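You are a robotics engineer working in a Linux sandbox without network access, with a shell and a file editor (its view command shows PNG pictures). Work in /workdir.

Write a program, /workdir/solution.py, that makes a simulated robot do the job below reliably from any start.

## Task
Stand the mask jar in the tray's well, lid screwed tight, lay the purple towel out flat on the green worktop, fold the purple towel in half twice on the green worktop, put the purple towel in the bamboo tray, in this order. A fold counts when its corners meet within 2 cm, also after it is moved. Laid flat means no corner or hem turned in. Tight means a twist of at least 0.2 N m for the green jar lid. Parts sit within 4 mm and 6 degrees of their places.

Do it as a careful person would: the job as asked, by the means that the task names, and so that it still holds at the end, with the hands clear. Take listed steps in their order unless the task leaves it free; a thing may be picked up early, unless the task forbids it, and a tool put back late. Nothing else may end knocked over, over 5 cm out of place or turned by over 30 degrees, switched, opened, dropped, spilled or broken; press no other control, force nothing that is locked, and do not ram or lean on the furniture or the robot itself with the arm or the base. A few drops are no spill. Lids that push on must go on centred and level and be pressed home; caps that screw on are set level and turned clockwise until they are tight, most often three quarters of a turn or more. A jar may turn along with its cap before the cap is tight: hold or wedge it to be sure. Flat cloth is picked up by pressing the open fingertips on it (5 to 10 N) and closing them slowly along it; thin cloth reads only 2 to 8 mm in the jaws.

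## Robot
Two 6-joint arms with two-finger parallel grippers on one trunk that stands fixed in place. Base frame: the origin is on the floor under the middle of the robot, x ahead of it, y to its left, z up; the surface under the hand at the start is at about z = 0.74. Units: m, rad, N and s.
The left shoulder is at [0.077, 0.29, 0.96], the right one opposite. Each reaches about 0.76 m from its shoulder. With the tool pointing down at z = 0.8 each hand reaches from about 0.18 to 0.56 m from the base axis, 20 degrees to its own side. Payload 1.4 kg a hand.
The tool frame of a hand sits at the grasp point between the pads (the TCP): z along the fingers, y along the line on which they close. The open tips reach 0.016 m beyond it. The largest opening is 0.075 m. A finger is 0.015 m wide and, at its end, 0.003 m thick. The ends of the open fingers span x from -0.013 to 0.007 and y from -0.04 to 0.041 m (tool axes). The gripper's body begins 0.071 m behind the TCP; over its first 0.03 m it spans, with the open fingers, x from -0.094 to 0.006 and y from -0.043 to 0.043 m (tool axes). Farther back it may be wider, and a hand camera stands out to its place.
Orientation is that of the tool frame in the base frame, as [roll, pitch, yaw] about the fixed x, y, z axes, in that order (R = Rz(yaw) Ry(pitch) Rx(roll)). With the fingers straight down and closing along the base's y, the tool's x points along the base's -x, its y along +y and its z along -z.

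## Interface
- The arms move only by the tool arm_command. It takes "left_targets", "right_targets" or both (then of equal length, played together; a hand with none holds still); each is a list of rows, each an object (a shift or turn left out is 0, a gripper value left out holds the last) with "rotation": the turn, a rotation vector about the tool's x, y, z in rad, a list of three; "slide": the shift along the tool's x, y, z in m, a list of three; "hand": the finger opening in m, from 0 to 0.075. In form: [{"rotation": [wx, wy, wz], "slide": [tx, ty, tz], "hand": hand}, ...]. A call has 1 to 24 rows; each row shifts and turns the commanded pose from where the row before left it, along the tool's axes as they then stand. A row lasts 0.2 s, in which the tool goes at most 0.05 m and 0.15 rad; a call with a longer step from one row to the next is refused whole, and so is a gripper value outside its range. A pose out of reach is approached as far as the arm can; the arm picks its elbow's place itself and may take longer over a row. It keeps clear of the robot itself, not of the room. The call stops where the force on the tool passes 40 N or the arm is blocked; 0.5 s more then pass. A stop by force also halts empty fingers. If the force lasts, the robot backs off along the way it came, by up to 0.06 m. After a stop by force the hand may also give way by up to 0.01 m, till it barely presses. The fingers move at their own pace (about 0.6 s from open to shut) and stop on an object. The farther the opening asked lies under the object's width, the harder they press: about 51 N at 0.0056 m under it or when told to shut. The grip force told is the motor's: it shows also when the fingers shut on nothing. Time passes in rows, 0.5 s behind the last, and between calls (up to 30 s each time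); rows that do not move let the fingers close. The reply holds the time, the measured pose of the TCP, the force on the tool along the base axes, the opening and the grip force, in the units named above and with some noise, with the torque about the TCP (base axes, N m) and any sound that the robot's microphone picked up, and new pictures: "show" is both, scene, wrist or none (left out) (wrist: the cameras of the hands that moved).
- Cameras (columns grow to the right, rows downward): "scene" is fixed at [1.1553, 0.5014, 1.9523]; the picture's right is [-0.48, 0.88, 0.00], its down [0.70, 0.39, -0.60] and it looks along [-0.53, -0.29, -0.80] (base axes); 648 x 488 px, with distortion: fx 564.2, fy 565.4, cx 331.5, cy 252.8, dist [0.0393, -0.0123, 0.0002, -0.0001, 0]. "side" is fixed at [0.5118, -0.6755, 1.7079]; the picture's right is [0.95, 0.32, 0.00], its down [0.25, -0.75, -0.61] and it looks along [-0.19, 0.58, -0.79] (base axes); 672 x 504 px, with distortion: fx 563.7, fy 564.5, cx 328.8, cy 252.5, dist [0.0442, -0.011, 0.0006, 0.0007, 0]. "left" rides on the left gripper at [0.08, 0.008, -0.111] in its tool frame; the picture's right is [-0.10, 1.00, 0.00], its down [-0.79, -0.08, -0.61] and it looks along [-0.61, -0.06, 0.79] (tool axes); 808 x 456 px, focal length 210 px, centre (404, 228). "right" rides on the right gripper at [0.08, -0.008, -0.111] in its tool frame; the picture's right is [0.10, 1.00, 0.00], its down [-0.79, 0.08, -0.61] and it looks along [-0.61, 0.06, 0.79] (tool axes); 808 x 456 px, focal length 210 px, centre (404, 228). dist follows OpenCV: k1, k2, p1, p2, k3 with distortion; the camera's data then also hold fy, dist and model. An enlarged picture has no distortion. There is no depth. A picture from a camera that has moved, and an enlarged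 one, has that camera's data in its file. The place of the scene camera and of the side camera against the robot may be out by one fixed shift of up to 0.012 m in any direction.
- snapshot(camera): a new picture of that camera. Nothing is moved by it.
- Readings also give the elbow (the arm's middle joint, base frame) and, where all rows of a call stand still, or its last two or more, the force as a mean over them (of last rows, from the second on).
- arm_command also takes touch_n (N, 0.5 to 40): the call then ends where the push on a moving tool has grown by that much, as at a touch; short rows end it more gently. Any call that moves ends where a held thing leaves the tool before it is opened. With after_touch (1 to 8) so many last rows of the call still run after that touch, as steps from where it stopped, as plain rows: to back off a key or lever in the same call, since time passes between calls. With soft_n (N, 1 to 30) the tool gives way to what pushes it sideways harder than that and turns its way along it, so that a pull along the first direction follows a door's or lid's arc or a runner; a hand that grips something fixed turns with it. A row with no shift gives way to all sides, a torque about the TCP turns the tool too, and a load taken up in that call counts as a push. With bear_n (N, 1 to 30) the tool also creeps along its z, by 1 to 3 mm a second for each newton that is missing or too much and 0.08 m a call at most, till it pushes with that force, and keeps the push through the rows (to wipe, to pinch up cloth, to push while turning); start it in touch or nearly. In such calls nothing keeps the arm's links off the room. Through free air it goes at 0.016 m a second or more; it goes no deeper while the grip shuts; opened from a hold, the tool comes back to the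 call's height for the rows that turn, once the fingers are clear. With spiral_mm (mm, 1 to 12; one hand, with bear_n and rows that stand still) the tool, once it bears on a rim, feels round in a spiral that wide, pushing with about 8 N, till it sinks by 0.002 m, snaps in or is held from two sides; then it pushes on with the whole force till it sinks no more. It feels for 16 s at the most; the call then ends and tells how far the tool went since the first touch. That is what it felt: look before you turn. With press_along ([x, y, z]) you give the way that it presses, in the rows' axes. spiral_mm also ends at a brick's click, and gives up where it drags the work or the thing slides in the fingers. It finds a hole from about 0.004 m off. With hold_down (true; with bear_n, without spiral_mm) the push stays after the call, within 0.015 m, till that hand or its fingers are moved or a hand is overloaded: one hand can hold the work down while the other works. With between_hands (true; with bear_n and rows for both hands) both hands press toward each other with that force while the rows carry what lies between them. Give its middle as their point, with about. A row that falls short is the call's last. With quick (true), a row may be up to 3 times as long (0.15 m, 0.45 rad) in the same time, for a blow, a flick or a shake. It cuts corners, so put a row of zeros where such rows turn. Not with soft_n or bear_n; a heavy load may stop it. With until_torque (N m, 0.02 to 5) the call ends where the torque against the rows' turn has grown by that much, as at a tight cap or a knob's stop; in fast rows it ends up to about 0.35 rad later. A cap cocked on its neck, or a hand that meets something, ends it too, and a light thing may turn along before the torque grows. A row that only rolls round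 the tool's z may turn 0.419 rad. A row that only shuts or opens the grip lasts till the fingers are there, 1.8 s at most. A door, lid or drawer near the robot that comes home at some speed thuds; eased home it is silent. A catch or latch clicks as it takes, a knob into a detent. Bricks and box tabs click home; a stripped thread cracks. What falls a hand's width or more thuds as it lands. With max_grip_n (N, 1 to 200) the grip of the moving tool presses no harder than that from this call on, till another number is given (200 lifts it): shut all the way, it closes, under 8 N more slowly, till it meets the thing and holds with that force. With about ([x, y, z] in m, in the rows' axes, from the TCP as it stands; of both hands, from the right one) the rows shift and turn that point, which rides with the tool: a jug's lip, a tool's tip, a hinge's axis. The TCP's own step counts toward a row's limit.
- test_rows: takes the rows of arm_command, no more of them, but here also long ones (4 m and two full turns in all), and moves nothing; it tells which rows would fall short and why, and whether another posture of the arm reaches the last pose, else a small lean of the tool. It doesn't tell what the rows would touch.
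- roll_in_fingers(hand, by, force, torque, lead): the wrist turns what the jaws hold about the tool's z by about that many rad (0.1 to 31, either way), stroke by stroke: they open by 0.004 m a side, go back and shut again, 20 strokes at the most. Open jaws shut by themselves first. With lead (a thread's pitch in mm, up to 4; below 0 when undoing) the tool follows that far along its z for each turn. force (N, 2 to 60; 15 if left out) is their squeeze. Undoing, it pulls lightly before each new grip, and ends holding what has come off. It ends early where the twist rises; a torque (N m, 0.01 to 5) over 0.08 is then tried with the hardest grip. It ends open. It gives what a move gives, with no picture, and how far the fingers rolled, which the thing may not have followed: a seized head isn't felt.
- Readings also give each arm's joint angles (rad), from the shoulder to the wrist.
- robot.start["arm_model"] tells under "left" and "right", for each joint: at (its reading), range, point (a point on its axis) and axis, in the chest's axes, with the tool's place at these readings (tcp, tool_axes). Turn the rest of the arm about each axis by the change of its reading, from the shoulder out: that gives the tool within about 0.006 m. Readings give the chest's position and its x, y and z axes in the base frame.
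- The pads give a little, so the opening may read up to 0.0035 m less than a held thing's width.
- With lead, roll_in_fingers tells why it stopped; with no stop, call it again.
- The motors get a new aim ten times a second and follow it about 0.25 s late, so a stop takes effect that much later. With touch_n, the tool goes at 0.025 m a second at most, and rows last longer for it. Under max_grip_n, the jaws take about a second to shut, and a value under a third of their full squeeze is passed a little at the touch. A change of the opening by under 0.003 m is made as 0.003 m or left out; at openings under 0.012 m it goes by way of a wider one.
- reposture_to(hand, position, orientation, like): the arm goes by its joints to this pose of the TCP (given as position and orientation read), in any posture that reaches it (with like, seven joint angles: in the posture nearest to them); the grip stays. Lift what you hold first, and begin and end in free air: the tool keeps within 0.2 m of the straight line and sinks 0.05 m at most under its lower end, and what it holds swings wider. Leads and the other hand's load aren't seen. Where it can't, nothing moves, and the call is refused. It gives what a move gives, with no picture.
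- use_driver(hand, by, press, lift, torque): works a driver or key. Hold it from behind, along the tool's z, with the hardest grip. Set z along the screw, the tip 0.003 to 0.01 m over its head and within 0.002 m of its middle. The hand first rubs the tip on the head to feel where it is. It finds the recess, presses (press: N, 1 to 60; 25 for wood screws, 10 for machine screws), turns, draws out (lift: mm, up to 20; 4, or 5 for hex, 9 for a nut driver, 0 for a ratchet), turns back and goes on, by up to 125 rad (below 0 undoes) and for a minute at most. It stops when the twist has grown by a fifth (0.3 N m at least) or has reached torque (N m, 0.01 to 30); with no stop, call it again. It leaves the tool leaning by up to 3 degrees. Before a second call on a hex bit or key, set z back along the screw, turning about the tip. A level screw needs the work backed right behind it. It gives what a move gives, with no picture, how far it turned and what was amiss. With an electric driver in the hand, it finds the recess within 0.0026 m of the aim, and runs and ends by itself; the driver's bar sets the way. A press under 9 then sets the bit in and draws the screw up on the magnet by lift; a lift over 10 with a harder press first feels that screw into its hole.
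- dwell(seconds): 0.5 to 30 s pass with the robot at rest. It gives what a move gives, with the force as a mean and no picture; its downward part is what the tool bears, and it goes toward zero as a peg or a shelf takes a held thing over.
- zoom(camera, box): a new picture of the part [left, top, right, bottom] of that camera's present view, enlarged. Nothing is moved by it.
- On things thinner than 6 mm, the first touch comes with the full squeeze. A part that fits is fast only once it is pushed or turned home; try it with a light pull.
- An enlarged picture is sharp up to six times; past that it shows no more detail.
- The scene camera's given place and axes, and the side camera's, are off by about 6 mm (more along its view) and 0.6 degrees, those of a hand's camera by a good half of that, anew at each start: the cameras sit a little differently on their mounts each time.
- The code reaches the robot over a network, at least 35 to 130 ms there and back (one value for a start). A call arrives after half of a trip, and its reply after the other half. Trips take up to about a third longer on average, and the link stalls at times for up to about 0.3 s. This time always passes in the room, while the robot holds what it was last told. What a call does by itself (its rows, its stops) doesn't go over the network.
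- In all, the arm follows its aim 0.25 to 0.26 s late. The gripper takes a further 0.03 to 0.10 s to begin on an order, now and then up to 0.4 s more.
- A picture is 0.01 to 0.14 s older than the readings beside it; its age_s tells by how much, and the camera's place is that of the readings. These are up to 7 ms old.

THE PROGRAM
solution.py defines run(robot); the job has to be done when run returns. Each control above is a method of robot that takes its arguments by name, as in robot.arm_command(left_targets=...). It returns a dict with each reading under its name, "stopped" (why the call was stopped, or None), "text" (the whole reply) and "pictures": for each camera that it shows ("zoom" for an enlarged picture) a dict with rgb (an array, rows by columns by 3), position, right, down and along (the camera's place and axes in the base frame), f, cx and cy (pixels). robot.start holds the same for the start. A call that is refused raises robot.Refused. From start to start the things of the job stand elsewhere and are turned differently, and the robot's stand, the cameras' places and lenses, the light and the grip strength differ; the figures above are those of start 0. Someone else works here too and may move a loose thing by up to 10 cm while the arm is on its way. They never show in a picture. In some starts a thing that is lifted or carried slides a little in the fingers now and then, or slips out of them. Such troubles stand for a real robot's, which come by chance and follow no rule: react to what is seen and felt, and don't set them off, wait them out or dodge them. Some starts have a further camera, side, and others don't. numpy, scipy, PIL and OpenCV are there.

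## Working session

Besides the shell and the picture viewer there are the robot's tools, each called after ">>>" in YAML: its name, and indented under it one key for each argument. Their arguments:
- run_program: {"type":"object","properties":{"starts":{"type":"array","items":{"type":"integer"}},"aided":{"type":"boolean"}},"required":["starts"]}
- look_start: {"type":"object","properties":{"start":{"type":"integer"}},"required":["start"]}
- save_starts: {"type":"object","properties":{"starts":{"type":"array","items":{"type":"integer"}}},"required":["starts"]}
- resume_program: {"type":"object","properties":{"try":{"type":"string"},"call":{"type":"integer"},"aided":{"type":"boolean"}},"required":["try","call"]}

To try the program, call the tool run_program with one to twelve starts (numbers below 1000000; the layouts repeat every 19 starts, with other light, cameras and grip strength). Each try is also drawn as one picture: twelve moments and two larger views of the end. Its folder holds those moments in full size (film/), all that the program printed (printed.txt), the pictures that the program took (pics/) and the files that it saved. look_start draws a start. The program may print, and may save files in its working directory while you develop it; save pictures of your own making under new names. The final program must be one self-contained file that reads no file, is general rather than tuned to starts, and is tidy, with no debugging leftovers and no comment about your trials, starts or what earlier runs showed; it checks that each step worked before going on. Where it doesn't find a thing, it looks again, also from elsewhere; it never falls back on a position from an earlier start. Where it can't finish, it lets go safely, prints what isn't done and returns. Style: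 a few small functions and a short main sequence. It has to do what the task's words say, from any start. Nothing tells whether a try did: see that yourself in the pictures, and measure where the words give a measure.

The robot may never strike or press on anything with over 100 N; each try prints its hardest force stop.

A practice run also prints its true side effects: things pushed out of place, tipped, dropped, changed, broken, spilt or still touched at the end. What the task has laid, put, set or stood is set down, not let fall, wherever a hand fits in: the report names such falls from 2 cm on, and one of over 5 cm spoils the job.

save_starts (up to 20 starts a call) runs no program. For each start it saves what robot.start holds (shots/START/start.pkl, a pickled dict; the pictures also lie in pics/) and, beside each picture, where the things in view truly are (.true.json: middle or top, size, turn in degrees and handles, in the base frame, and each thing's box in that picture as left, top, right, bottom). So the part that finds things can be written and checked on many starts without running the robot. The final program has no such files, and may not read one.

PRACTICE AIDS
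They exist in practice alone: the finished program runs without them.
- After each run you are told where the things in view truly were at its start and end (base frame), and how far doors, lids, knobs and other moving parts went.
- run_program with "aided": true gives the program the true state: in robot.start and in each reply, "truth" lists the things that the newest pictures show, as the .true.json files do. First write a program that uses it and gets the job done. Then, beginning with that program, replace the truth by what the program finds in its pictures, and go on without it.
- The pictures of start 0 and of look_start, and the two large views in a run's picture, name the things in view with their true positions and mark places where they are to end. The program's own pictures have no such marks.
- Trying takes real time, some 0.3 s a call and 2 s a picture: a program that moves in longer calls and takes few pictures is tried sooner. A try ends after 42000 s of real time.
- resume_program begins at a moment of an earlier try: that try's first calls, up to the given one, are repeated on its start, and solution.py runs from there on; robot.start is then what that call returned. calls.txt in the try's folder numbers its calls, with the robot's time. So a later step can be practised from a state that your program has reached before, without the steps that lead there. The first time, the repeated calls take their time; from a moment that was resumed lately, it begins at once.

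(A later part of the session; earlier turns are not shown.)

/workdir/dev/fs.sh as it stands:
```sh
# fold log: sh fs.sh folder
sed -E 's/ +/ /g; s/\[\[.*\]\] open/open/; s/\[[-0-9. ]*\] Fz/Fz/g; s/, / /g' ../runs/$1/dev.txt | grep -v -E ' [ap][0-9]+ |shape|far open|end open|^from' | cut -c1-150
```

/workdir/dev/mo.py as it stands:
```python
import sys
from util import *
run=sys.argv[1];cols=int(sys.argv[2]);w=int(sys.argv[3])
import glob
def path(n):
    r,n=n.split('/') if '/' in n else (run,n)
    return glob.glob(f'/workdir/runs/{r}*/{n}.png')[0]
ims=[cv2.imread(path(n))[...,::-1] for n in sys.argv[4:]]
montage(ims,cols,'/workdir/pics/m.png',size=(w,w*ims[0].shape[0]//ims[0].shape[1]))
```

```bash
cd /workdir/dev; sh fs.sh 074_start57; python3 mo.py 074_start57 3 450 $(cd ../runs/074_start57; ls [lp][0-9]*.png | sed 's/.png//'; ls c*.png | tail -1 | sed 's/.png//')
```

```text
180 corner r [ 459. -171.] seen-true [(0 -8.0 -3.0) (1 -3.0 3.9)]
182 inset [-31.2 1.6]
183 pinch r [432 -160 19] Fz 10.7 gap 5.6
Traceback (most recent call last):
 File "solution.py" line 1804 in run
 second_fold(b,see_towel(b,.008))
 ~~~~~~~~~~~^^^^^^^^^^^^^^^^^^^^^
 File "solution.py" line 1457 in second_fold
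 raise Failed("the fingers caught one layer only")
<run_path>.Failed: the fingers caught one layer only
ls: cannot access '[lp][0-9]*.png': No such file or directory
```

View /workdir/pics/m.png

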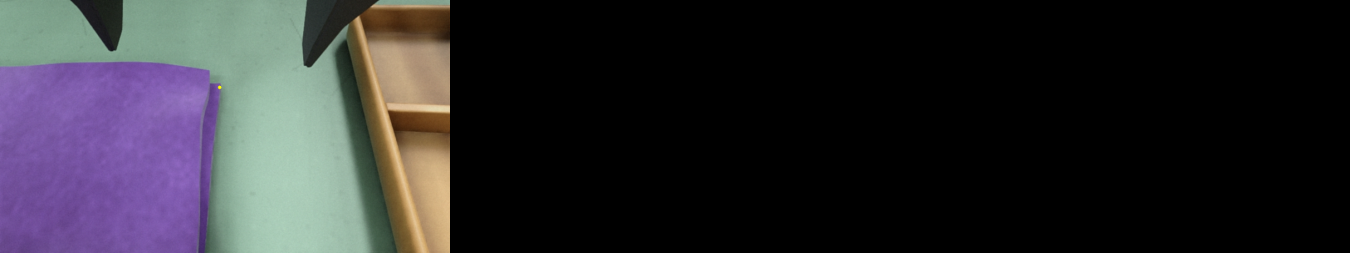

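```bash
cd /workdir/dev; wc -l parts/*.py; cat parts/a_motion.py
```

```text
  294 parts/a_motion.py
  333 parts/b_vision.py
  120 parts/c_things.py
  357 parts/d_jar.py
  267 parts/e_towel.py
  138 parts/f_fold.py
    4 parts/z_trace.py
 1513 total
"""Close the mask jar and stand it in the tray's well; spread the towel, fold it twice and lay it in the tray."""
from functools import cached_property

import cv2
import numpy as np
from scipy import ndimage
from scipy.optimize import least_squares
from scipy.spatial.transform import Rotation

TOP = 0.74                      # height of the worktop
BAR = 0.15                      # how far forward the robot's own frame reaches
TIP = 0.016                     # how far the fingertips reach beyond the TCP
OPEN = 0.075
JOINTS = [0, 1, 3, 4, 5, 6]     # the readings that belong to real joints
STRAIGHTEST = 0.55              # the least elbow reading that is used
UP = np.array([0.0, 0.0, 1.0])
CAMERA = np.array([0.08, 0.0, -0.111])      # in the tool's axes, like the corners of the gripper's body and of the camera
HAND = np.array([[x, side * y, z] for x, y, z in ((-0.096, 0.05, -0.07), (-0.096, 0.05, -0.11), (0.1, 0.03, -0.098), (0.1, 0.03, -0.13))
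                 for side in (-1, 1)])


class Failed(Exception):
    """A step could not be done."""


# ---------------------------------------------------------------- geometry

def turn(vector):
    return cv2.Rodrigues(np.asarray(vector, float))[0]


def turn_between(first, second):
    return Rotation.from_matrix(second @ first.T).as_rotvec()


def facing(yaw=0.0, pitch=0.0, roll=0.0):
    """Fingers down, the camera looking toward yaw; pitch swings the fingertips that way."""
    return turn([0, 0, yaw]) @ turn([0, -pitch, 0]) @ turn([roll, 0, 0]) @ np.diag([-1.0, 1.0, -1.0])


def at(point, height):
    """The place that lies by height over the worktop at a point of it."""
    return np.array([point[0], point[1], TOP + height])


def norm(vector):
    return np.linalg.norm(vector, axis=-1)


def unit(vector):
    return vector / np.maximum(norm(vector), 1e-9)[..., None]


def heading(vector):
    return np.arctan2(vector[1], vector[0])


def toward(angle):
    return np.array([np.cos(angle), np.sin(angle)])


def wrap(angle):
    return (angle + np.pi) % (2 * np.pi) - np.pi


def shifted(pose, shift):
    return pose[0] + shift, pose[1]


def backed_off(pose, by):
    return shifted(pose, -by * pose[1][:, 2])


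def raised(pose, height):
    return shifted(pose, max(0, TOP + height - pose[0][2]) * UP)


def in_front(pose):
    """The pose, moved out to where the hand can turn clear of the robot's frame."""
    return shifted(pose, [max(0, BAR + 0.12 - pose[0][0]), 0, 0])


def square_up(matrix):
    u, _, v = np.linalg.svd(matrix)
    return u @ v


# ---------------------------------------------------------------- arms

class Arm:
    """One arm's kinematics, with the errors of its readings: joint zeros, base place and tilt, camera mount."""

    def __init__(self, side, start):
        model = start["arm_model"][side]
        chest = np.array(start["chest position"])
        self.side, self.sign = side, 1 if side == "left" else -1
        self.zero = np.array(model["at"])[JOINTS]
        self.limits = np.array(model["range"])[JOINTS]
        self.points = np.array(model["point"])[JOINTS] + chest
        self.axes = unit(np.array(model["axis"])[JOINTS])
        self.tool = np.array(model["tcp"]) + chest, square_up(np.array(model["tool_axes"]).T)
        self.errors = np.zeros(17)
        self.read(start)
        self.aim, self.lost, self.load = self.measured, False, None

    def read(self, reply):
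        self.reply = reply
        self.joints = np.array(reply[self.side + "_joint angles"])[JOINTS]
        self.measured = (np.array(reply[self.side + "_position"]),
                         Rotation.from_euler("xyz", reply[self.side + "_orientation"]).as_matrix())
        self.gap = reply[self.side + "_finger_gap"]

    def chain(self, joints):
        axes, shift, points, ways = np.eye(3), np.zeros(3), [], []
        for point, axis, angle in zip(self.points, self.axes, joints - self.zero):
            points.append(axes @ point + shift)
            ways.append(axes @ axis)
            step = turn(axis * angle)
            shift, axes = shift + axes @ (point - step @ point), axes @ step
        return axes @ self.tool[0] + shift, axes @ self.tool[1], np.array(points), np.array(ways)

    def corrected(self, joints, place, axes, errors, mount=False):
        """Where a frame that rides on the hand truly is, given where it was read."""
        read, true = self.chain(joints), self.chain(joints + errors[:6])
        place, axes = read[1].T @ (place - read[0]), read[1].T @ axes
        if mount:
            place, axes = place + errors[11:14], turn(errors[14:17]) @ axes
        tilt = turn([*errors[9:11], 0])
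        place = true[0] + true[1] @ place - self.points[0]
        return self.points[0] + errors[6:9] + tilt @ place, tilt @ true[1] @ axes

    @property
    def pose(self):
        return self.corrected(self.joints, *self.measured, self.errors)

    def solve(self, place, axes):
        """The joint readings at which the tool truly has this pose, or None where it is out of reach."""
        tilt = turn([*self.errors[9:11], 0])
        place, axes = self.points[0] + tilt.T @ (place - self.points[0] - self.errors[6:9]), tilt.T @ axes
        wrist = place - 0.044 * axes[:, 0] - 0.186 * axes[:, 2] - self.points[0]
        swing = heading(wrist)
        x, y, z = (turn([0, 0, -swing]) @ axes).T
        joints = np.array([-self.sign * swing, 0.5, 1.5, 1.0 - np.arctan2(z[0], -z[2]),
                           np.pi / 2 - self.sign * np.arcsin(z[1]), self.sign * np.arctan2(-x[1], y[1])])
        for _ in range(30):
            now, now_axes, points, ways = self.chain(joints)
            miss = np.r_[place - now, turn_between(now_axes, axes)]
            if norm(miss) < 1e-5:
                joints = joints - self.errors[:6]
                inside = (joints > self.limits[:, 0] + 0.04) & (joints < self.limits[:, 1] - 0.04)
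                return joints if inside.all() and joints[2] > STRAIGHTEST else None
            slope = np.c_[np.cross(ways, now - points), ways].T
            step = np.linalg.solve(slope.T @ slope + 1e-6 * np.eye(6), slope.T @ miss)
            joints = joints + step * min(1.0, 0.4 / abs(step).max())
        return None

    def reaches(self, *poses):
        return all(self.solve(*pose) is not None for pose in poses)

    def lean(self, place, axes):
        """The axes with the fingertips swung outward no more than it takes to reach the place."""
        across = np.cross(unit((place - self.points[0]) * [1, 1, 0]), UP)
        for angle in np.arange(0, 1.5, 0.04):
            if self.reaches((place, turn(angle * across) @ axes)):
                return turn(angle * across) @ axes
        raise Failed(f"the {self.side} hand can't reach {np.round(place, 2)}")

    def rows_to(self, poses):
        """The rows that lead the commanded pose through these true poses, and the pose at which they leave it."""
        rows, aim = [], self.aim
        for place, axes in poses:
            goal = self.chain(self.solve(place, self.lean(place, axes)))[:2]
            rows.append({"slide": (aim[1].T @ (goal[0] - aim[0])).tolist(),
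                         "rotation": (aim[1].T @ turn_between(aim[1], goal[1])).tolist()})
            aim = goal
        return rows, aim

    @property
    def aimed(self):
        return self.corrected(self.joints, *self.aim, self.errors)

    def give(self, place, force):
        """How far below a surface the soft arm has to be aimed to press on it with this force."""
        return force * norm(np.array(place[:2]) - self.points[1, :2]) ** 2 / 60


def blend(first, second, share):
    return first[0] + share * (second[0] - first[0]), turn(share * turn_between(first[1], second[1])) @ first[1]


def fill_in(paths, step):
    """The arms' paths with poses put between, so that they keep pace and no row is longer than step."""
    poses, last = {arm: [] for arm in paths}, {arm: arm.aimed for arm in paths}
    for goals in zip(*paths.values()):
        goals = dict(zip(paths, goals))
        count = max(max(norm(goal[0] - last[arm][0]), norm(turn_between(last[arm][1], goal[1])) * 0.27) / step
                    for arm, goal in goals.items())
        count = int(np.ceil(count - 0.01))
        for arm, goal in goals.items():
            poses[arm] += [blend(last[arm], goal, (i + 1) / count) for i in range(count)]
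        last = goals
    return poses


class Body:
    """The robot, moved in true poses."""

    def __init__(self, robot):
        self.robot = robot
        self.left, self.right = self.arms = Arm("left", robot.start), Arm("right", robot.start)
        self.reply = robot.start

    def other(self, arm):
        return self.right if arm is self.left else self.left

    def take(self, reply):
        self.reply = reply
        for arm in self.arms:
            arm.read(reply)
        return reply

    def send(self, rows, **options):
        """Plays rows for one or both arms; gives why they were cut short, or None."""
        for first in range(0, max(map(len, rows.values())), 24):
            targets = {arm.side + "_targets": part[first:first + 24] for arm, part in rows.items()}
            reply = self.take(self.robot.arm_command(**targets, **options))
            if reply["stopped"] or "approached as far as" in reply["text"]:
                for arm in rows:
                    arm.aim, arm.lost = arm.measured, True
                return reply["stopped"] or "out of reach"
        return None

    def move(self, paths, step=0.035, hand=None, rest=1, **options):
        """Takes the arms through their poses together. hand: an opening, or those at the start and the end."""
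        longest = 0.148 if options.get("quick") else 0.049
        for _ in range(6):
            plans = {arm: arm.rows_to(poses) for arm, poses in fill_in(paths, step).items()}
            if all(max(norm(row["slide"]), norm(row["rotation"]) / 3) < longest for rows, _ in plans.values() for row in rows):
                break
            step *= 0.8
        else:
            raise Failed("no smooth path was found")
        for arm, (rows, aim) in plans.items():
            arm.aim = aim
            if hand is not None:
                for row, opening in zip(rows, np.linspace(*np.broadcast_to(hand, 2), len(rows) + 1)[1:]):
                    row["hand"] = float(opening)
        return self.send({arm: rows + [{}] * rest for arm, (rows, _) in plans.items()}, **options)

    def go(self, arm, *poses, **options):
        return self.move({arm: poses}, **options)

    def grip(self, arms, opening, force=200):
        return self.send({arm: [{"hand": opening}] for arm in arms}, max_grip_n=force)

    def settle(self, arm, *poses):
        """Goes through the poses, each time making up for how far the soft arm stayed off the one before."""
        for place, axes in poses:
            aimed, now = arm.aimed, arm.pose
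            if self.go(arm, (place + aimed[0] - now[0], aimed[1] @ now[1].T @ axes), step=0.02, rest=2):
                raise Failed(f"the {arm.side} hand met something")

    def travel(self, goals, height=0.14, **options):
        """Takes the hands up to a height, across, and down to their goals."""
        for arm in goals:
            if arm.lost:
                self.go(arm, raised(arm.aimed, height))
                self.renew_aim(arm)
        ways = {arm: [raised(arm.aimed, 0.07), in_front(raised(arm.aimed, height)), in_front(raised(goal, height)),
                      raised(goal, 0.07), goal] for arm, goal in goals.items()}
        if self.move(ways, **options):
            raise Failed("a hand was stopped on its way")

    def renew_aim(self, arm):
        """After a stop the commanded pose isn't known exactly: this sets it anew."""
        angles = Rotation.from_matrix(arm.aim[1]).as_euler("xyz")
        try:
            self.take(self.robot.reposture_to(hand=arm.side, position=arm.aim[0].tolist(), orientation=angles.tolist(),
                                              like=self.reply[arm.side + "_joint angles"]))
            arm.lost = False
        except self.robot.Refused:
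            arm.aim = arm.measured

    def fits(self, arm, *poses):
        """Whether the arm reaches the poses with its hand clear of the furniture and of the robot itself."""
        x, y, height = np.concatenate([place + HAND @ axes.T - TOP * UP for place, axes in poses]).T
        beyond = np.maximum(y - self.worktop.left, self.worktop.right - y)
        if ((x > self.worktop.far - 0.01) | (height < 0.012) | (beyond > 0) & (height < 0.09)
                | (beyond > 0.12) & (height < 0.2)).any() or not arm.reaches(*poses):
            return False
        if x.min() > BAR + 0.03 and min(norm(pose[0] - self.other(arm).pose[0]) for pose in poses) > 0.25:
            return True
        rows = arm.rows_to([in_front(poses[0]), *poses])[0]
        return "short" not in self.robot.test_rows(**{arm.side + "_targets": rows})["text"]
```

```bash
cd /workdir/dev; cat parts/b_vision.py parts/c_things.py
```

```text
# ---------------------------------------------------------------- pictures

HAND_OUTLINE = np.array([[-0.34, -0.21], [0.36, -0.21], [0.93, 0.36], [0.7, 0.9], [0.5, 1.2], [-0.5, 1.2],
                         [-0.75, 0.8], [-0.96, 0.34]])       # where a hand's camera sees its own gripper
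GREY = np.array([-0.21, -0.14])                              # the tint of white, grey and black things


def chroma(rgb, blur=0.8):
    """Log ratios of green to red and to blue: they hardly change with shade."""
    logs = np.log(cv2.GaussianBlur(rgb.astype(np.float32), (0, 0), blur) + 8)
    return logs[..., 1:2] - logs[..., 0::2]


class View:
    """A picture of a hand's camera, with that camera's true pose."""

    def __init__(self, picture, arm):
        self.rgb, self.arm, self.joints = picture["rgb"], arm, arm.joints
        self.focal, self.centre = picture["f"], np.array([picture["cx"], picture["cy"]]) - 0.5
        self.given = (np.array(picture["position"], float),
                      square_up(np.c_[picture["right"], picture["down"], picture["along"]]))
        self.place, self.axes = self.posed(arm.errors)

    def posed(self, errors):
        return self.arm.corrected(self.joints, *self.given, errors, mount=True)

    @cached_property
    def tint(self):
        """Chroma against the worktop's."""
        return chroma(self.rgb) - self.arm.colour

    def pixels(self, points):
        seen = (np.asarray(points, float) - self.place) @ self.axes
        return self.centre + self.focal * seen[..., :2] / np.maximum(seen[..., 2:], 1e-3)

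    def rays(self, pixels):
        flat = (np.asarray(pixels, float) - self.centre) / self.focal
        return np.concatenate([flat, np.ones_like(flat[..., :1])], -1) @ self.axes.T

    def ground(self, pixels, height=0.0):
        rays = self.rays(pixels)
        return self.place[:2] + rays[..., :2] * (TOP + height - self.place[2]) / rays[..., 2:]

    def beside_hand(self):
        mask = np.ones(self.rgb.shape[:2], np.uint8)
        cv2.fillPoly(mask, [np.round(self.centre + self.focal * HAND_OUTLINE).astype(np.int32)], 0)
        return mask

    def beside_frame(self):
        """Where the robot's own frame doesn't hide the worktop."""
        rays = self.rays(np.moveaxis(np.indices(self.rgb.shape[:2])[::-1], 0, -1))
        drop = max(self.place[2] - TOP - 0.05, 0)
        return (self.place[0] - BAR - 0.005) * -rays[..., 2] + drop * rays[..., 0] > 0

    @cached_property
    def clear(self):
        """Where the picture shows something other than the black parts of the robot."""
        dark = cv2.GaussianBlur(self.rgb, (0, 0), 1).max(2) < 95
        dark &= norm(self.tint - GREY) < 0.25
        dark = cv2.morphologyEx(dark.astype(np.uint8), cv2.MORPH_OPEN, np.ones((3, 3)))
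        return cv2.dilate(dark, np.ones((5, 5))) == 0


def sample(image, pixels, outside=0.0):
    return ndimage.map_coordinates(image.astype(np.float32), [pixels[..., 1], pixels[..., 0]], order=1, cval=outside)


class Grid:
    """A map of the worktop's plane as an array: rows along x, columns along y."""

    def __init__(self, low=(0.05, -0.65), high=(1.0, 0.7), cell=0.002):
        self.low, self.cell = np.array(low), cell
        self.shape = tuple(np.ceil((np.array(high) - low) / cell).astype(int))
        self.points = self.place(np.moveaxis(np.indices(self.shape), 0, -1))

    def place(self, index):
        return self.low + self.cell * np.asarray(index)

    def index(self, place):
        return (np.asarray(place)[..., :2] - self.low) / self.cell

    def read(self, image, places):
        return sample(image, self.index(places)[..., ::-1])

    def warp(self, view, image, height=0.0):
        pixels = view.pixels(np.dstack([self.points, np.full(self.shape, TOP + height)])).astype(np.float32)
        return cv2.remap(image.astype(np.float32), pixels, None, cv2.INTER_LINEAR)

    def share(self, views, test, height=0.0):
        """For each cell, the share of the views that see it in which it passes the test, and their number."""
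        passed, seen = np.zeros(self.shape), np.zeros(self.shape)
        for view in views:
            passed += self.warp(view, test(view) & view.clear, height)
            seen += self.warp(view, view.clear, height)
        return passed / np.maximum(seen, 0.5), seen


def worktop_colour(views):
    """The commonest chroma of what lies in front of the robot."""
    points = Grid((0.3, -0.15), (0.7, 0.38), 0.01).points.reshape(-1, 2)
    colours = []
    for view in views:
        pixels = view.pixels(np.c_[points, np.full(len(points), TOP)])
        pixels = pixels[(sample(view.beside_hand(), pixels) > 0.9) & (sample(view.rgb[..., 1], pixels) > 70)]
        colours.append(chroma(view.rgb)[tuple(pixels.astype(int).T[::-1])])
    colours = np.concatenate(colours)
    return np.median(colours[norm(colours - np.median(colours, axis=0)) < 0.08], axis=0)


def is_worktop(view):
    return norm(view.tint) < 0.09


def largest(mask):
    labels, count = ndimage.label(mask)
    return labels == 1 + np.argmax(np.bincount(labels.ravel())[1:]) if count else mask


def steepest(image, points, normals, reach, width=2.0):
    """Along each normal, where the image rises most: that pixel, the rise, and the values before and after it."""
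    steps = np.arange(-reach - width, reach + width + 0.01, 0.5)
    values = sample(image, points[:, None] + normals[:, None] * steps[:, None], np.nan)
    span = int(4 * width)
    rise = np.nan_to_num(values[:, span:] - values[:, :-span], nan=-1e3)
    best, rows = rise.argmax(1), np.arange(len(points))
    near = np.clip(best[:, None] + np.arange(-4, 5), 0, rise.shape[1] - 1)
    weight = np.maximum(rise[rows[:, None], near] - 0.6 * rise[rows, best, None], 1e-9)
    offset = -reach + 0.5 * (weight * near).sum(1) / weight.sum(1)
    inside = (best > 0) & (best < rise.shape[1] - 1) & (rise.min(1) > -1e3)
    return points + normals * offset[:, None], np.where(inside, rise[rows, best], 0.0)


def pixel_normals(view, points, along, across):
    """The pixels of points on a line, and unit normals to it in the picture on the side of across."""
    pixels = view.pixels(points)
    normals = unit(view.pixels(points + 1e-3 * along) - pixels)[:, ::-1] * [1, -1]
    side = np.sign(((view.pixels(points + 1e-3 * across) - pixels) * normals).sum(1))
    return pixels, normals * side[:, None]


# ---------------------------------------------------------------- calibration

SURVEY = [((0.28, 0.28, 0.98), (0.0, 0.0, 0.0)), ((0.38, 0.15, 0.96), (-0.4, 0.0, 0.0)),
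          ((0.46, 0.24, 0.92), (-0.9, 0.0, 0.0)), ((0.47, 0.32, 0.97), (-0.1, 0.2, 0.0)),
          ((0.38, 0.33, 0.95), (0.7, 0.0, 0.0)), ((0.36, 0.22, 0.93), (0.3, 0.35, 0.2)),
          ((0.30, 0.16, 0.93), (-0.1, 0.0, -0.25)), ((0.36, 0.25, 1.0), (-0.3, 0.0, 0.0))]
REST = (0.28, 0.41, 0.99), (-0.25, 0.0, 0.0)
FINGERTIPS = np.array([[0.0042, -0.0395, 0.016], [0.0045, 0.0391, 0.016]])   # as the camera sees the open fingers' ends
ERROR_SIZES = np.r_[[0.007] * 3, [0.05] * 3, [0.015] * 3, [0.01] * 2, [0.005] * 3, [0.005] * 3]
PLAY = np.r_[[0.0015] * 3, [0.0004] * 3]


class Worktop:
    """The worktop's rectangle: its turn, and how far its near, far, right and left edges lie from the origin."""

    def __init__(self, numbers):
        self.numbers = np.array(numbers, float)
        self.near, self.far, self.right, self.left = numbers[1:]
        self.axes = turn([0, 0, numbers[0]])

    def edge(self, which, shares):
        """Points along one edge, its direction, and the way inward."""
        across, along = (0, 1) if which < 2 else (1, 0)
        low, high = self.numbers[1 + 2 * along:3 + 2 * along]
        points = (self.numbers[1 + which] * self.axes[:, across] + TOP * UP
                  + np.outer(low + shares * (high - low), self.axes[:, along]))
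        return points, self.axes[:, along], self.axes[:, across] * (-1) ** which

    def room(self, places):
        """How far places lie inside the edges."""
        local = np.asarray(places)[..., :2] @ self.axes[:2, :2]
        return np.minimum(local - [self.near, self.right], [self.far, self.left] - local).min(-1)


def rough_worktop(views):
    grid = Grid(cell=0.004)
    green = grid.share(views, is_worktop)[0] > 0.4
    green = largest(ndimage.binary_opening(green, iterations=2))
    if green.sum() * grid.cell ** 2 < 0.2:
        raise Failed("the green worktop was not found")
    places = grid.points[green]
    angle = (np.radians(cv2.minAreaRect(places.astype(np.float32))[2]) + np.pi / 4) % (np.pi / 2) - np.pi / 4
    local = places @ turn([0, 0, angle])[:2, :2]
    return Worktop(np.r_[angle, np.percentile(local, [0.1, 99.9], axis=0).T.ravel()])


def worktop_edges(views, worktop, reach):
    """Rows of view, edge and the ray in the camera's axes, for the points at which the views show an edge."""
    found = []
    for number, view in enumerate(views):
        green = cv2.GaussianBlur(view.rgb.astype(np.float32) @ np.float32([-0.6, 1, -0.4]), (0, 0), 0.7)
        clear, plain = view.beside_hand() & view.beside_frame(), is_worktop(view)
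        for which in range(4):
            points, along, inward = worktop.edge(which, np.linspace(0.03, 0.97, 50))
            pixels, normals = pixel_normals(view, points, along, inward)
            pixels, rise = steepest(green, pixels, normals, reach)
            good = (rise > 8) & (sample(plain, pixels + 6 * normals) > 0.9) & (sample(clear, pixels - 3 * normals) > 0.9)
            rays = view.rays(pixels[good]) @ view.axes
            found.append(np.c_[np.tile([number, which], (len(rays), 1)), rays])
    return np.concatenate(found)


def shared_features(views):
    """Rows of two views and the rays, in their cameras' axes, to a feature that both show."""
    sift, matcher = cv2.SIFT_create(700, contrastThreshold=0.015, enable_precise_upscale=True), cv2.BFMatcher()
    marks, rays, found = [], [], []
    for view in views:
        mask = view.beside_hand() & view.clear
        keys, mark = sift.detectAndCompute(cv2.cvtColor(view.rgb, cv2.COLOR_RGB2GRAY), mask)
        marks.append(mark)
        rays.append(view.rays(np.reshape([key.pt for key in keys], (-1, 2))) @ view.axes)
    for i in range(len(views)):
        for j in range(i):
            if min(len(rays[i]), len(rays[j])) > 10:
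                pairs = sorted((a.distance / (b.distance + 1e-6), a.queryIdx, a.trainIdx)
                               for a, b in matcher.knnMatch(marks[i], marks[j], k=2))
                found += [np.r_[i, j, rays[i][a], rays[j][b]] for ratio, a, b in pairs[:80] if ratio < 0.72]
    return np.array(found)


def seen_fingertips(views):
    """The rays, in the camera's axes, to the ends of the open fingers, which stay put while all else moves."""
    image = np.median([view.rgb[185:245, 320:490].max(2) for view in views], axis=0).astype(np.float32)
    image = cv2.resize(image, None, fx=4, fy=4, interpolation=cv2.INTER_CUBIC)
    dark = image < (np.percentile(image, 3) + np.median(image)) / 2
    tips = []
    for first in (0, 340):
        rows, columns = np.nonzero(largest(dark[:, first:first + 340]))
        end = rows < rows.min() + 8
        tips.append([320 + (first + columns[end].mean() - 1.5) / 4, 185 + (rows.min() - 2) / 4])
    return (np.array(tips) - views[0].centre) / views[0].focal


def calibrate(arms, views):
    """Fits the arms' errors, so that all views agree on their features and on a level, square worktop."""
    pairs = shared_features(views)
    first, second = pairs[:, :2].astype(int).T
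    owner = [arms.index(view.arm) for view in views]
    tips = [seen_fingertips([view for view in views if view.arm is arm]) for arm in arms]
    sizes = np.r_[ERROR_SIZES, ERROR_SIZES, np.ones(5), np.tile(PLAY, len(views))]
    focal, edges = views[0].focal, np.zeros((0, 5))

    def cameras(x):
        poses = [view.posed(x[17 * k:17 * k + 17]) for view, k in zip(views, owner)]
        return np.array([pose[0] for pose in poses]), np.array([pose[1] for pose in poses])

    def tip_misses(x):
        misses = []
        for k, arm in enumerate(arms):
            view, errors = views[owner.index(k)], x[17 * k:17 * k + 17]
            tool, camera = arm.corrected(view.joints, *arm.chain(view.joints)[:2], errors), view.posed(errors)
            seen = (tool[0] + FINGERTIPS @ tool[1].T - camera[0]) @ camera[1]
            misses.append((seen[:, :2] / seen[:, 2:] - tips[k]).ravel() * focal)
        return np.concatenate(misses)

    def misses(x, places, axes):
        play = x[39:].reshape(-1, 6)
        places, axes = places + play[:, 3:], Rotation.from_rotvec(play[:, :3]).as_matrix() @ axes
        a, b = np.einsum("nij,nj->ni", axes[first], pairs[:, 2:5]), np.einsum("nij,nj->ni", axes[second], pairs[:, 5:])
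        base = places[first] - places[second]
        across_a, across_b = np.cross(base, a), np.cross(base, b)
        features = (across_a * b).sum(1) / np.hypot(norm(across_a), norm(across_b) + 1e-9)
        number, which = edges[:, :2].astype(int).T
        lines = [Worktop(x[34:39]).edge(k, np.zeros(1)) for k in range(4)]
        point, along = np.array([line[0][0] for line in lines]), np.array([line[1] for line in lines])
        plane = np.einsum("nji,nj->ni", axes[number], np.cross(point[which] - places[number], along[which]))
        return focal * np.r_[features, (plane * edges[:, 2:]).sum(1) / norm(plane[:, :2])]

    def adjust(x, scales):
        for scale in scales:
            posed, nudges = cameras(x), 1e-6 * np.eye(len(x))
            now, tip = misses(x, *posed), tip_misses(x)
            slope = np.stack([misses(x + d, *(cameras(x + d) if k < 34 else posed)) - now
                              for k, d in enumerate(nudges)], 1) / 1e-6
            tip_slope = np.stack([tip_misses(x + d) - tip if k < 34 else 0 * tip for k, d in enumerate(nudges)], 1) / 1e-6
            weight = 0.5 * scale ** 2 / (scale ** 2 + now ** 2) ** 2
            tip_weight = 4 / (1 + (tip / 10) ** 2)
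            prior = np.where(sizes < 1, sizes ** -2, 0)
            x = x - np.linalg.solve((slope.T * weight) @ slope + (tip_slope.T * tip_weight) @ tip_slope + np.diag(prior + 10),
                                    slope.T @ (weight * now) + tip_slope.T @ (tip_weight * tip) + prior * x)
        for k, arm in enumerate(arms):
            arm.errors = x[17 * k:17 * k + 17]
        for view, play in zip(views, x[39:].reshape(-1, 6)):
            place, axes = view.posed(view.arm.errors)
            view.place, view.axes = place + play[3:], turn(play[:3]) @ axes
        return x, now

    x, _ = adjust(np.zeros(len(sizes)), (25, 15, 8, 4, 2, 1, 1))
    x[34:39] = rough_worktop(views).numbers
    for reach, scales in ((14, (6, 3, 2)), (5, (1.5, 1, 0.7, 0.7))):
        edges = worktop_edges(views, Worktop(x[34:39]), reach)
        x, left = adjust(x, scales)
    if (abs(left[:len(pairs)]) < 1).sum() < 200 or (abs(left[len(pairs):]) < 1).sum() < 150:
        raise Failed("the hands' cameras could not be calibrated")
    return Worktop(x[34:39])


def station(arm, numbers):
    """The pose that is given for the left hand, mirrored for the right one."""
    (x, y, z), (yaw, pitch, roll) = numbers
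    return np.array([x, arm.sign * y, z]), facing(arm.sign * yaw, pitch, arm.sign * roll)


def scan(body, stations=(SURVEY[1], SURVEY[3], REST)):
    """Looks round with both hands, which end at rest; keeps the views."""
    body.views = []
    for one in stations:
        body.travel({arm: station(arm, one) for arm in body.arms}, rest=2, hand=OPEN, show="wrist")
        body.views += [View(body.reply["pictures"][arm.side], arm) for arm in body.arms]
    return body.views


def survey(body):
    """The first look round, by which the hands are calibrated."""
    views = scan(body, SURVEY + [REST])
    for arm in body.arms:
        arm.colour = worktop_colour([view for view in views if view.arm is arm])
    body.worktop = calibrate(body.arms, views)
    return views


def look(body, arm, points=None):
    """A new view of a hand's camera; with points, enlarged to the part that holds them."""
    if points is None:
        return View(body.robot.snapshot(camera=arm.side)["pictures"][arm.side], arm)
    whole = look(body, arm)
    pixels, size = whole.pixels(points), np.array(whole.rgb.shape[1::-1])
    half = np.clip((np.ptp(pixels, axis=0) / size).max(), 1 / 6, 1) * size / 2
    middle = np.clip((pixels.min(0) + pixels.max(0)) / 2, half, size - half)
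    box = [int(round(edge)) for edge in (*(middle - half), *(middle + half))]
    return View(body.robot.zoom(camera=arm.side, box=box)["pictures"]["zoom"], arm)


# ---------------------------------------------------------------- finding the jar, its lid and the tray

def is_lid(view):
    return (view.tint[..., 0] > 0.14) & (view.tint[..., 1] > 0.03)


def is_jar(view):
    return (abs(view.tint - [-0.2, -0.07]) < [0.13, 0.19]).all(-1)


def is_cream(view):
    return norm(view.tint - [-0.11, 0.06]) < 0.07


def is_tray(view):
    return (view.tint[..., 0] < -0.17) & (view.tint[..., 1] > 0.05)


def is_towel(view):
    return (view.tint[..., 0] < -0.22) & (view.tint[..., 1] < -0.34)


class Round:
    """A round thing: the height at which it is held, and its circular edges as radius, height and the colour inside."""

    def __init__(self, name, level, circles):
        self.name, self.level, self.tests = name, level, [circle[2] for circle in circles]
        angles = np.linspace(0, 2 * np.pi, 48, endpoint=False)
        self.circle = np.repeat(np.arange(len(circles)), len(angles))
        self.outward = np.tile(np.c_[np.cos(angles), np.sin(angles), 0 * angles], (len(circles), 1))
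        radius, height = np.array([circle[:2] for circle in circles])[self.circle].T
        self.points = radius[:, None] * self.outward + height[:, None] * UP
        self.height = height.max()


LID = Round("the lid", 0.009, [(0.0271, 0.0128, is_lid), (0.0275, 0.0, is_lid)])
OPEN_JAR = Round("the jar", 0.022, [(0.0238, 0.048, is_jar), (0.0205, 0.048, is_jar), (0.027, 0.036, is_jar), (0.0265, 0.001, is_jar)])
SHUT_JAR = Round("the closed jar", 0.043, [(0.0271, 0.052, is_lid), (0.0275, 0.039, is_lid), (0.0265, 0.001, is_jar)])
JAR_FROM_BELOW = Round("the jar", 0.015, [(0.0271, 0.052, is_lid), (0.0275, 0.039, is_lid), (0.0265, 0.001, lambda view: view.clear)])
WELL = Round("the well", 0.02, [(0.0333, 0.0225, is_tray), (0.0302, 0.0225, is_tray), (0.028, 0.0195, is_tray), (0.028, 0.005, is_tray)])


def spot(body, thing, needed=True):
    """Where the last look round showed the lid's green or, in the open jar, the cream."""
    grid = Grid(cell=0.003)
    share = grid.share(body.views, is_cream if thing is OPEN_JAR else is_lid, thing.height - 0.005)[0]
    share = ndimage.white_tophat(ndimage.gaussian_filter(share, 1), round(0.08 / grid.cell))
    score = ndimage.gaussian_filter(share, 0.012 / grid.cell) * (body.worktop.room(grid.points) > 0.01)
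    if score.max() > (0.3 if thing is OPEN_JAR else 0.2):
        return grid.points.reshape(-1, 2)[score.argmax()]
    if needed:
        raise Failed(f"{thing.name} was not found")
    return None


def match(view, thing, poses, ways, reach, hidden):
    """Shifts each pose of a thing along two ways till its circles lie on edges of the view; gives the best, and how well."""
    colours = np.array([test(view) for test in thing.tests])
    scale, corner = view.focal / norm(poses[0][0] - view.place), np.array(view.rgb.shape[1::-1]) - 1
    for step, count in ((0.001, round(reach / 0.001)), (0.00025, 5)):
        logs = np.log(cv2.GaussianBlur(view.rgb.astype(np.float32), (0, 0), 0.7 + 0.5 * step * scale) + 20)
        logs[hidden] = np.nan
        steps = step * np.arange(-count, count + 1)
        shifts, found = np.stack(np.meshgrid(steps, steps), -1).reshape(-1, 2) @ ways, []
        for place, axes in poses:
            deep, *sides = (view.pixels(place + shifts[:, None] + (thing.points + side * thing.outward) @ axes.T)
                            for side in (-0.0015, -step - 0.0003, step + 0.0003))
            inner, outer = (cv2.remap(logs, np.float32(side), None, cv2.INTER_LINEAR, borderValue=(np.nan,) * 3) for side in sides)
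            column, row = np.moveaxis(np.clip(deep + 0.5, 0, corner).astype(int), -1, 0)
            scores = np.nan_to_num(np.sqrt(norm(inner - outer)) * colours[thing.circle, row, column] - 0.22).mean(1)
            found.append(((place + shifts[scores.argmax()], axes), scores.max() - 0.1 * norm(turn_between(poses[0][1], axes))))
        poses = [pose for pose, _ in found]
    return max(found, key=lambda one: one[1])


def outline(view, thing, pose):
    """The part of the view that a thing covers."""
    corners = cv2.convexHull(np.int32(view.pixels(pose[0] + (thing.points + 0.001 * thing.outward) @ pose[1].T)))
    return cv2.fillConvexPoly(np.zeros(view.rgb.shape[:2], np.uint8), corners, 1) > 0


def surroundings(point, top, bottom=0.0):
    return np.array([at(point, height) + [x, y, 0] for x in (-0.045, 0.045) for y in (-0.045, 0.045) for height in (bottom, top)])


def measure(view, thing, point, height=0.0, hidden=False, reach=0.017):
    """Just where an upright thing is that is expected near a point."""
    hidden = hidden | ~view.clear
    pose, score = match(view, thing, [(at(point, height), np.eye(3))], np.eye(3)[:2], reach, hidden)
    shown = outline(view, thing, pose) & ~hidden
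    share = (np.any([test(view) for test in thing.tests], axis=0) & shown).sum() / (shown.sum() + 1)
    trace("measure", view, thing, pose, score, share)
    if share + score < 0.7:
        raise Failed(f"{thing.name} isn't where it was seen")
    return pose[0][:2]


def find_tray(body):
    """The middle of the tray's far end, and the way from its big compartment to there."""
    grid = Grid()
    mask = grid.share([view for view in body.views if view.arm is body.right], is_tray, 0.026)[0] > 0.8
    mask &= body.worktop.room(grid.points) > -0.005
    mask = largest(ndimage.binary_opening(ndimage.binary_closing(mask, iterations=3), iterations=3))
    if mask.sum() * grid.cell ** 2 < 0.04:
        raise Failed("the tray was not found")
    corners = cv2.boxPoints(cv2.minAreaRect(np.float32(grid.points[mask] * 1000))) / 1000
    along = max(corners[1] - corners[0], corners[2] - corners[1], key=norm)
    along = along * np.sign(along[0])
    return corners.mean(0) + along / 2, unit(along)


def clearance(body, places, others):
    """How far places lie from the towel, the tray and the round things at the other points."""
    grid = Grid(cell=0.004)
    taken = (grid.share(body.views, is_towel, 0.01)[0] > 0.5) | (grid.share(body.views, is_tray, 0.02)[0] > 0.6)
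    taken = ndimage.binary_opening(taken, iterations=2)
    room = grid.read(ndimage.distance_transform_edt(~taken) * grid.cell, places)
    return np.min([room] + [norm(places - point) - 0.028 for point in others], axis=0)
```

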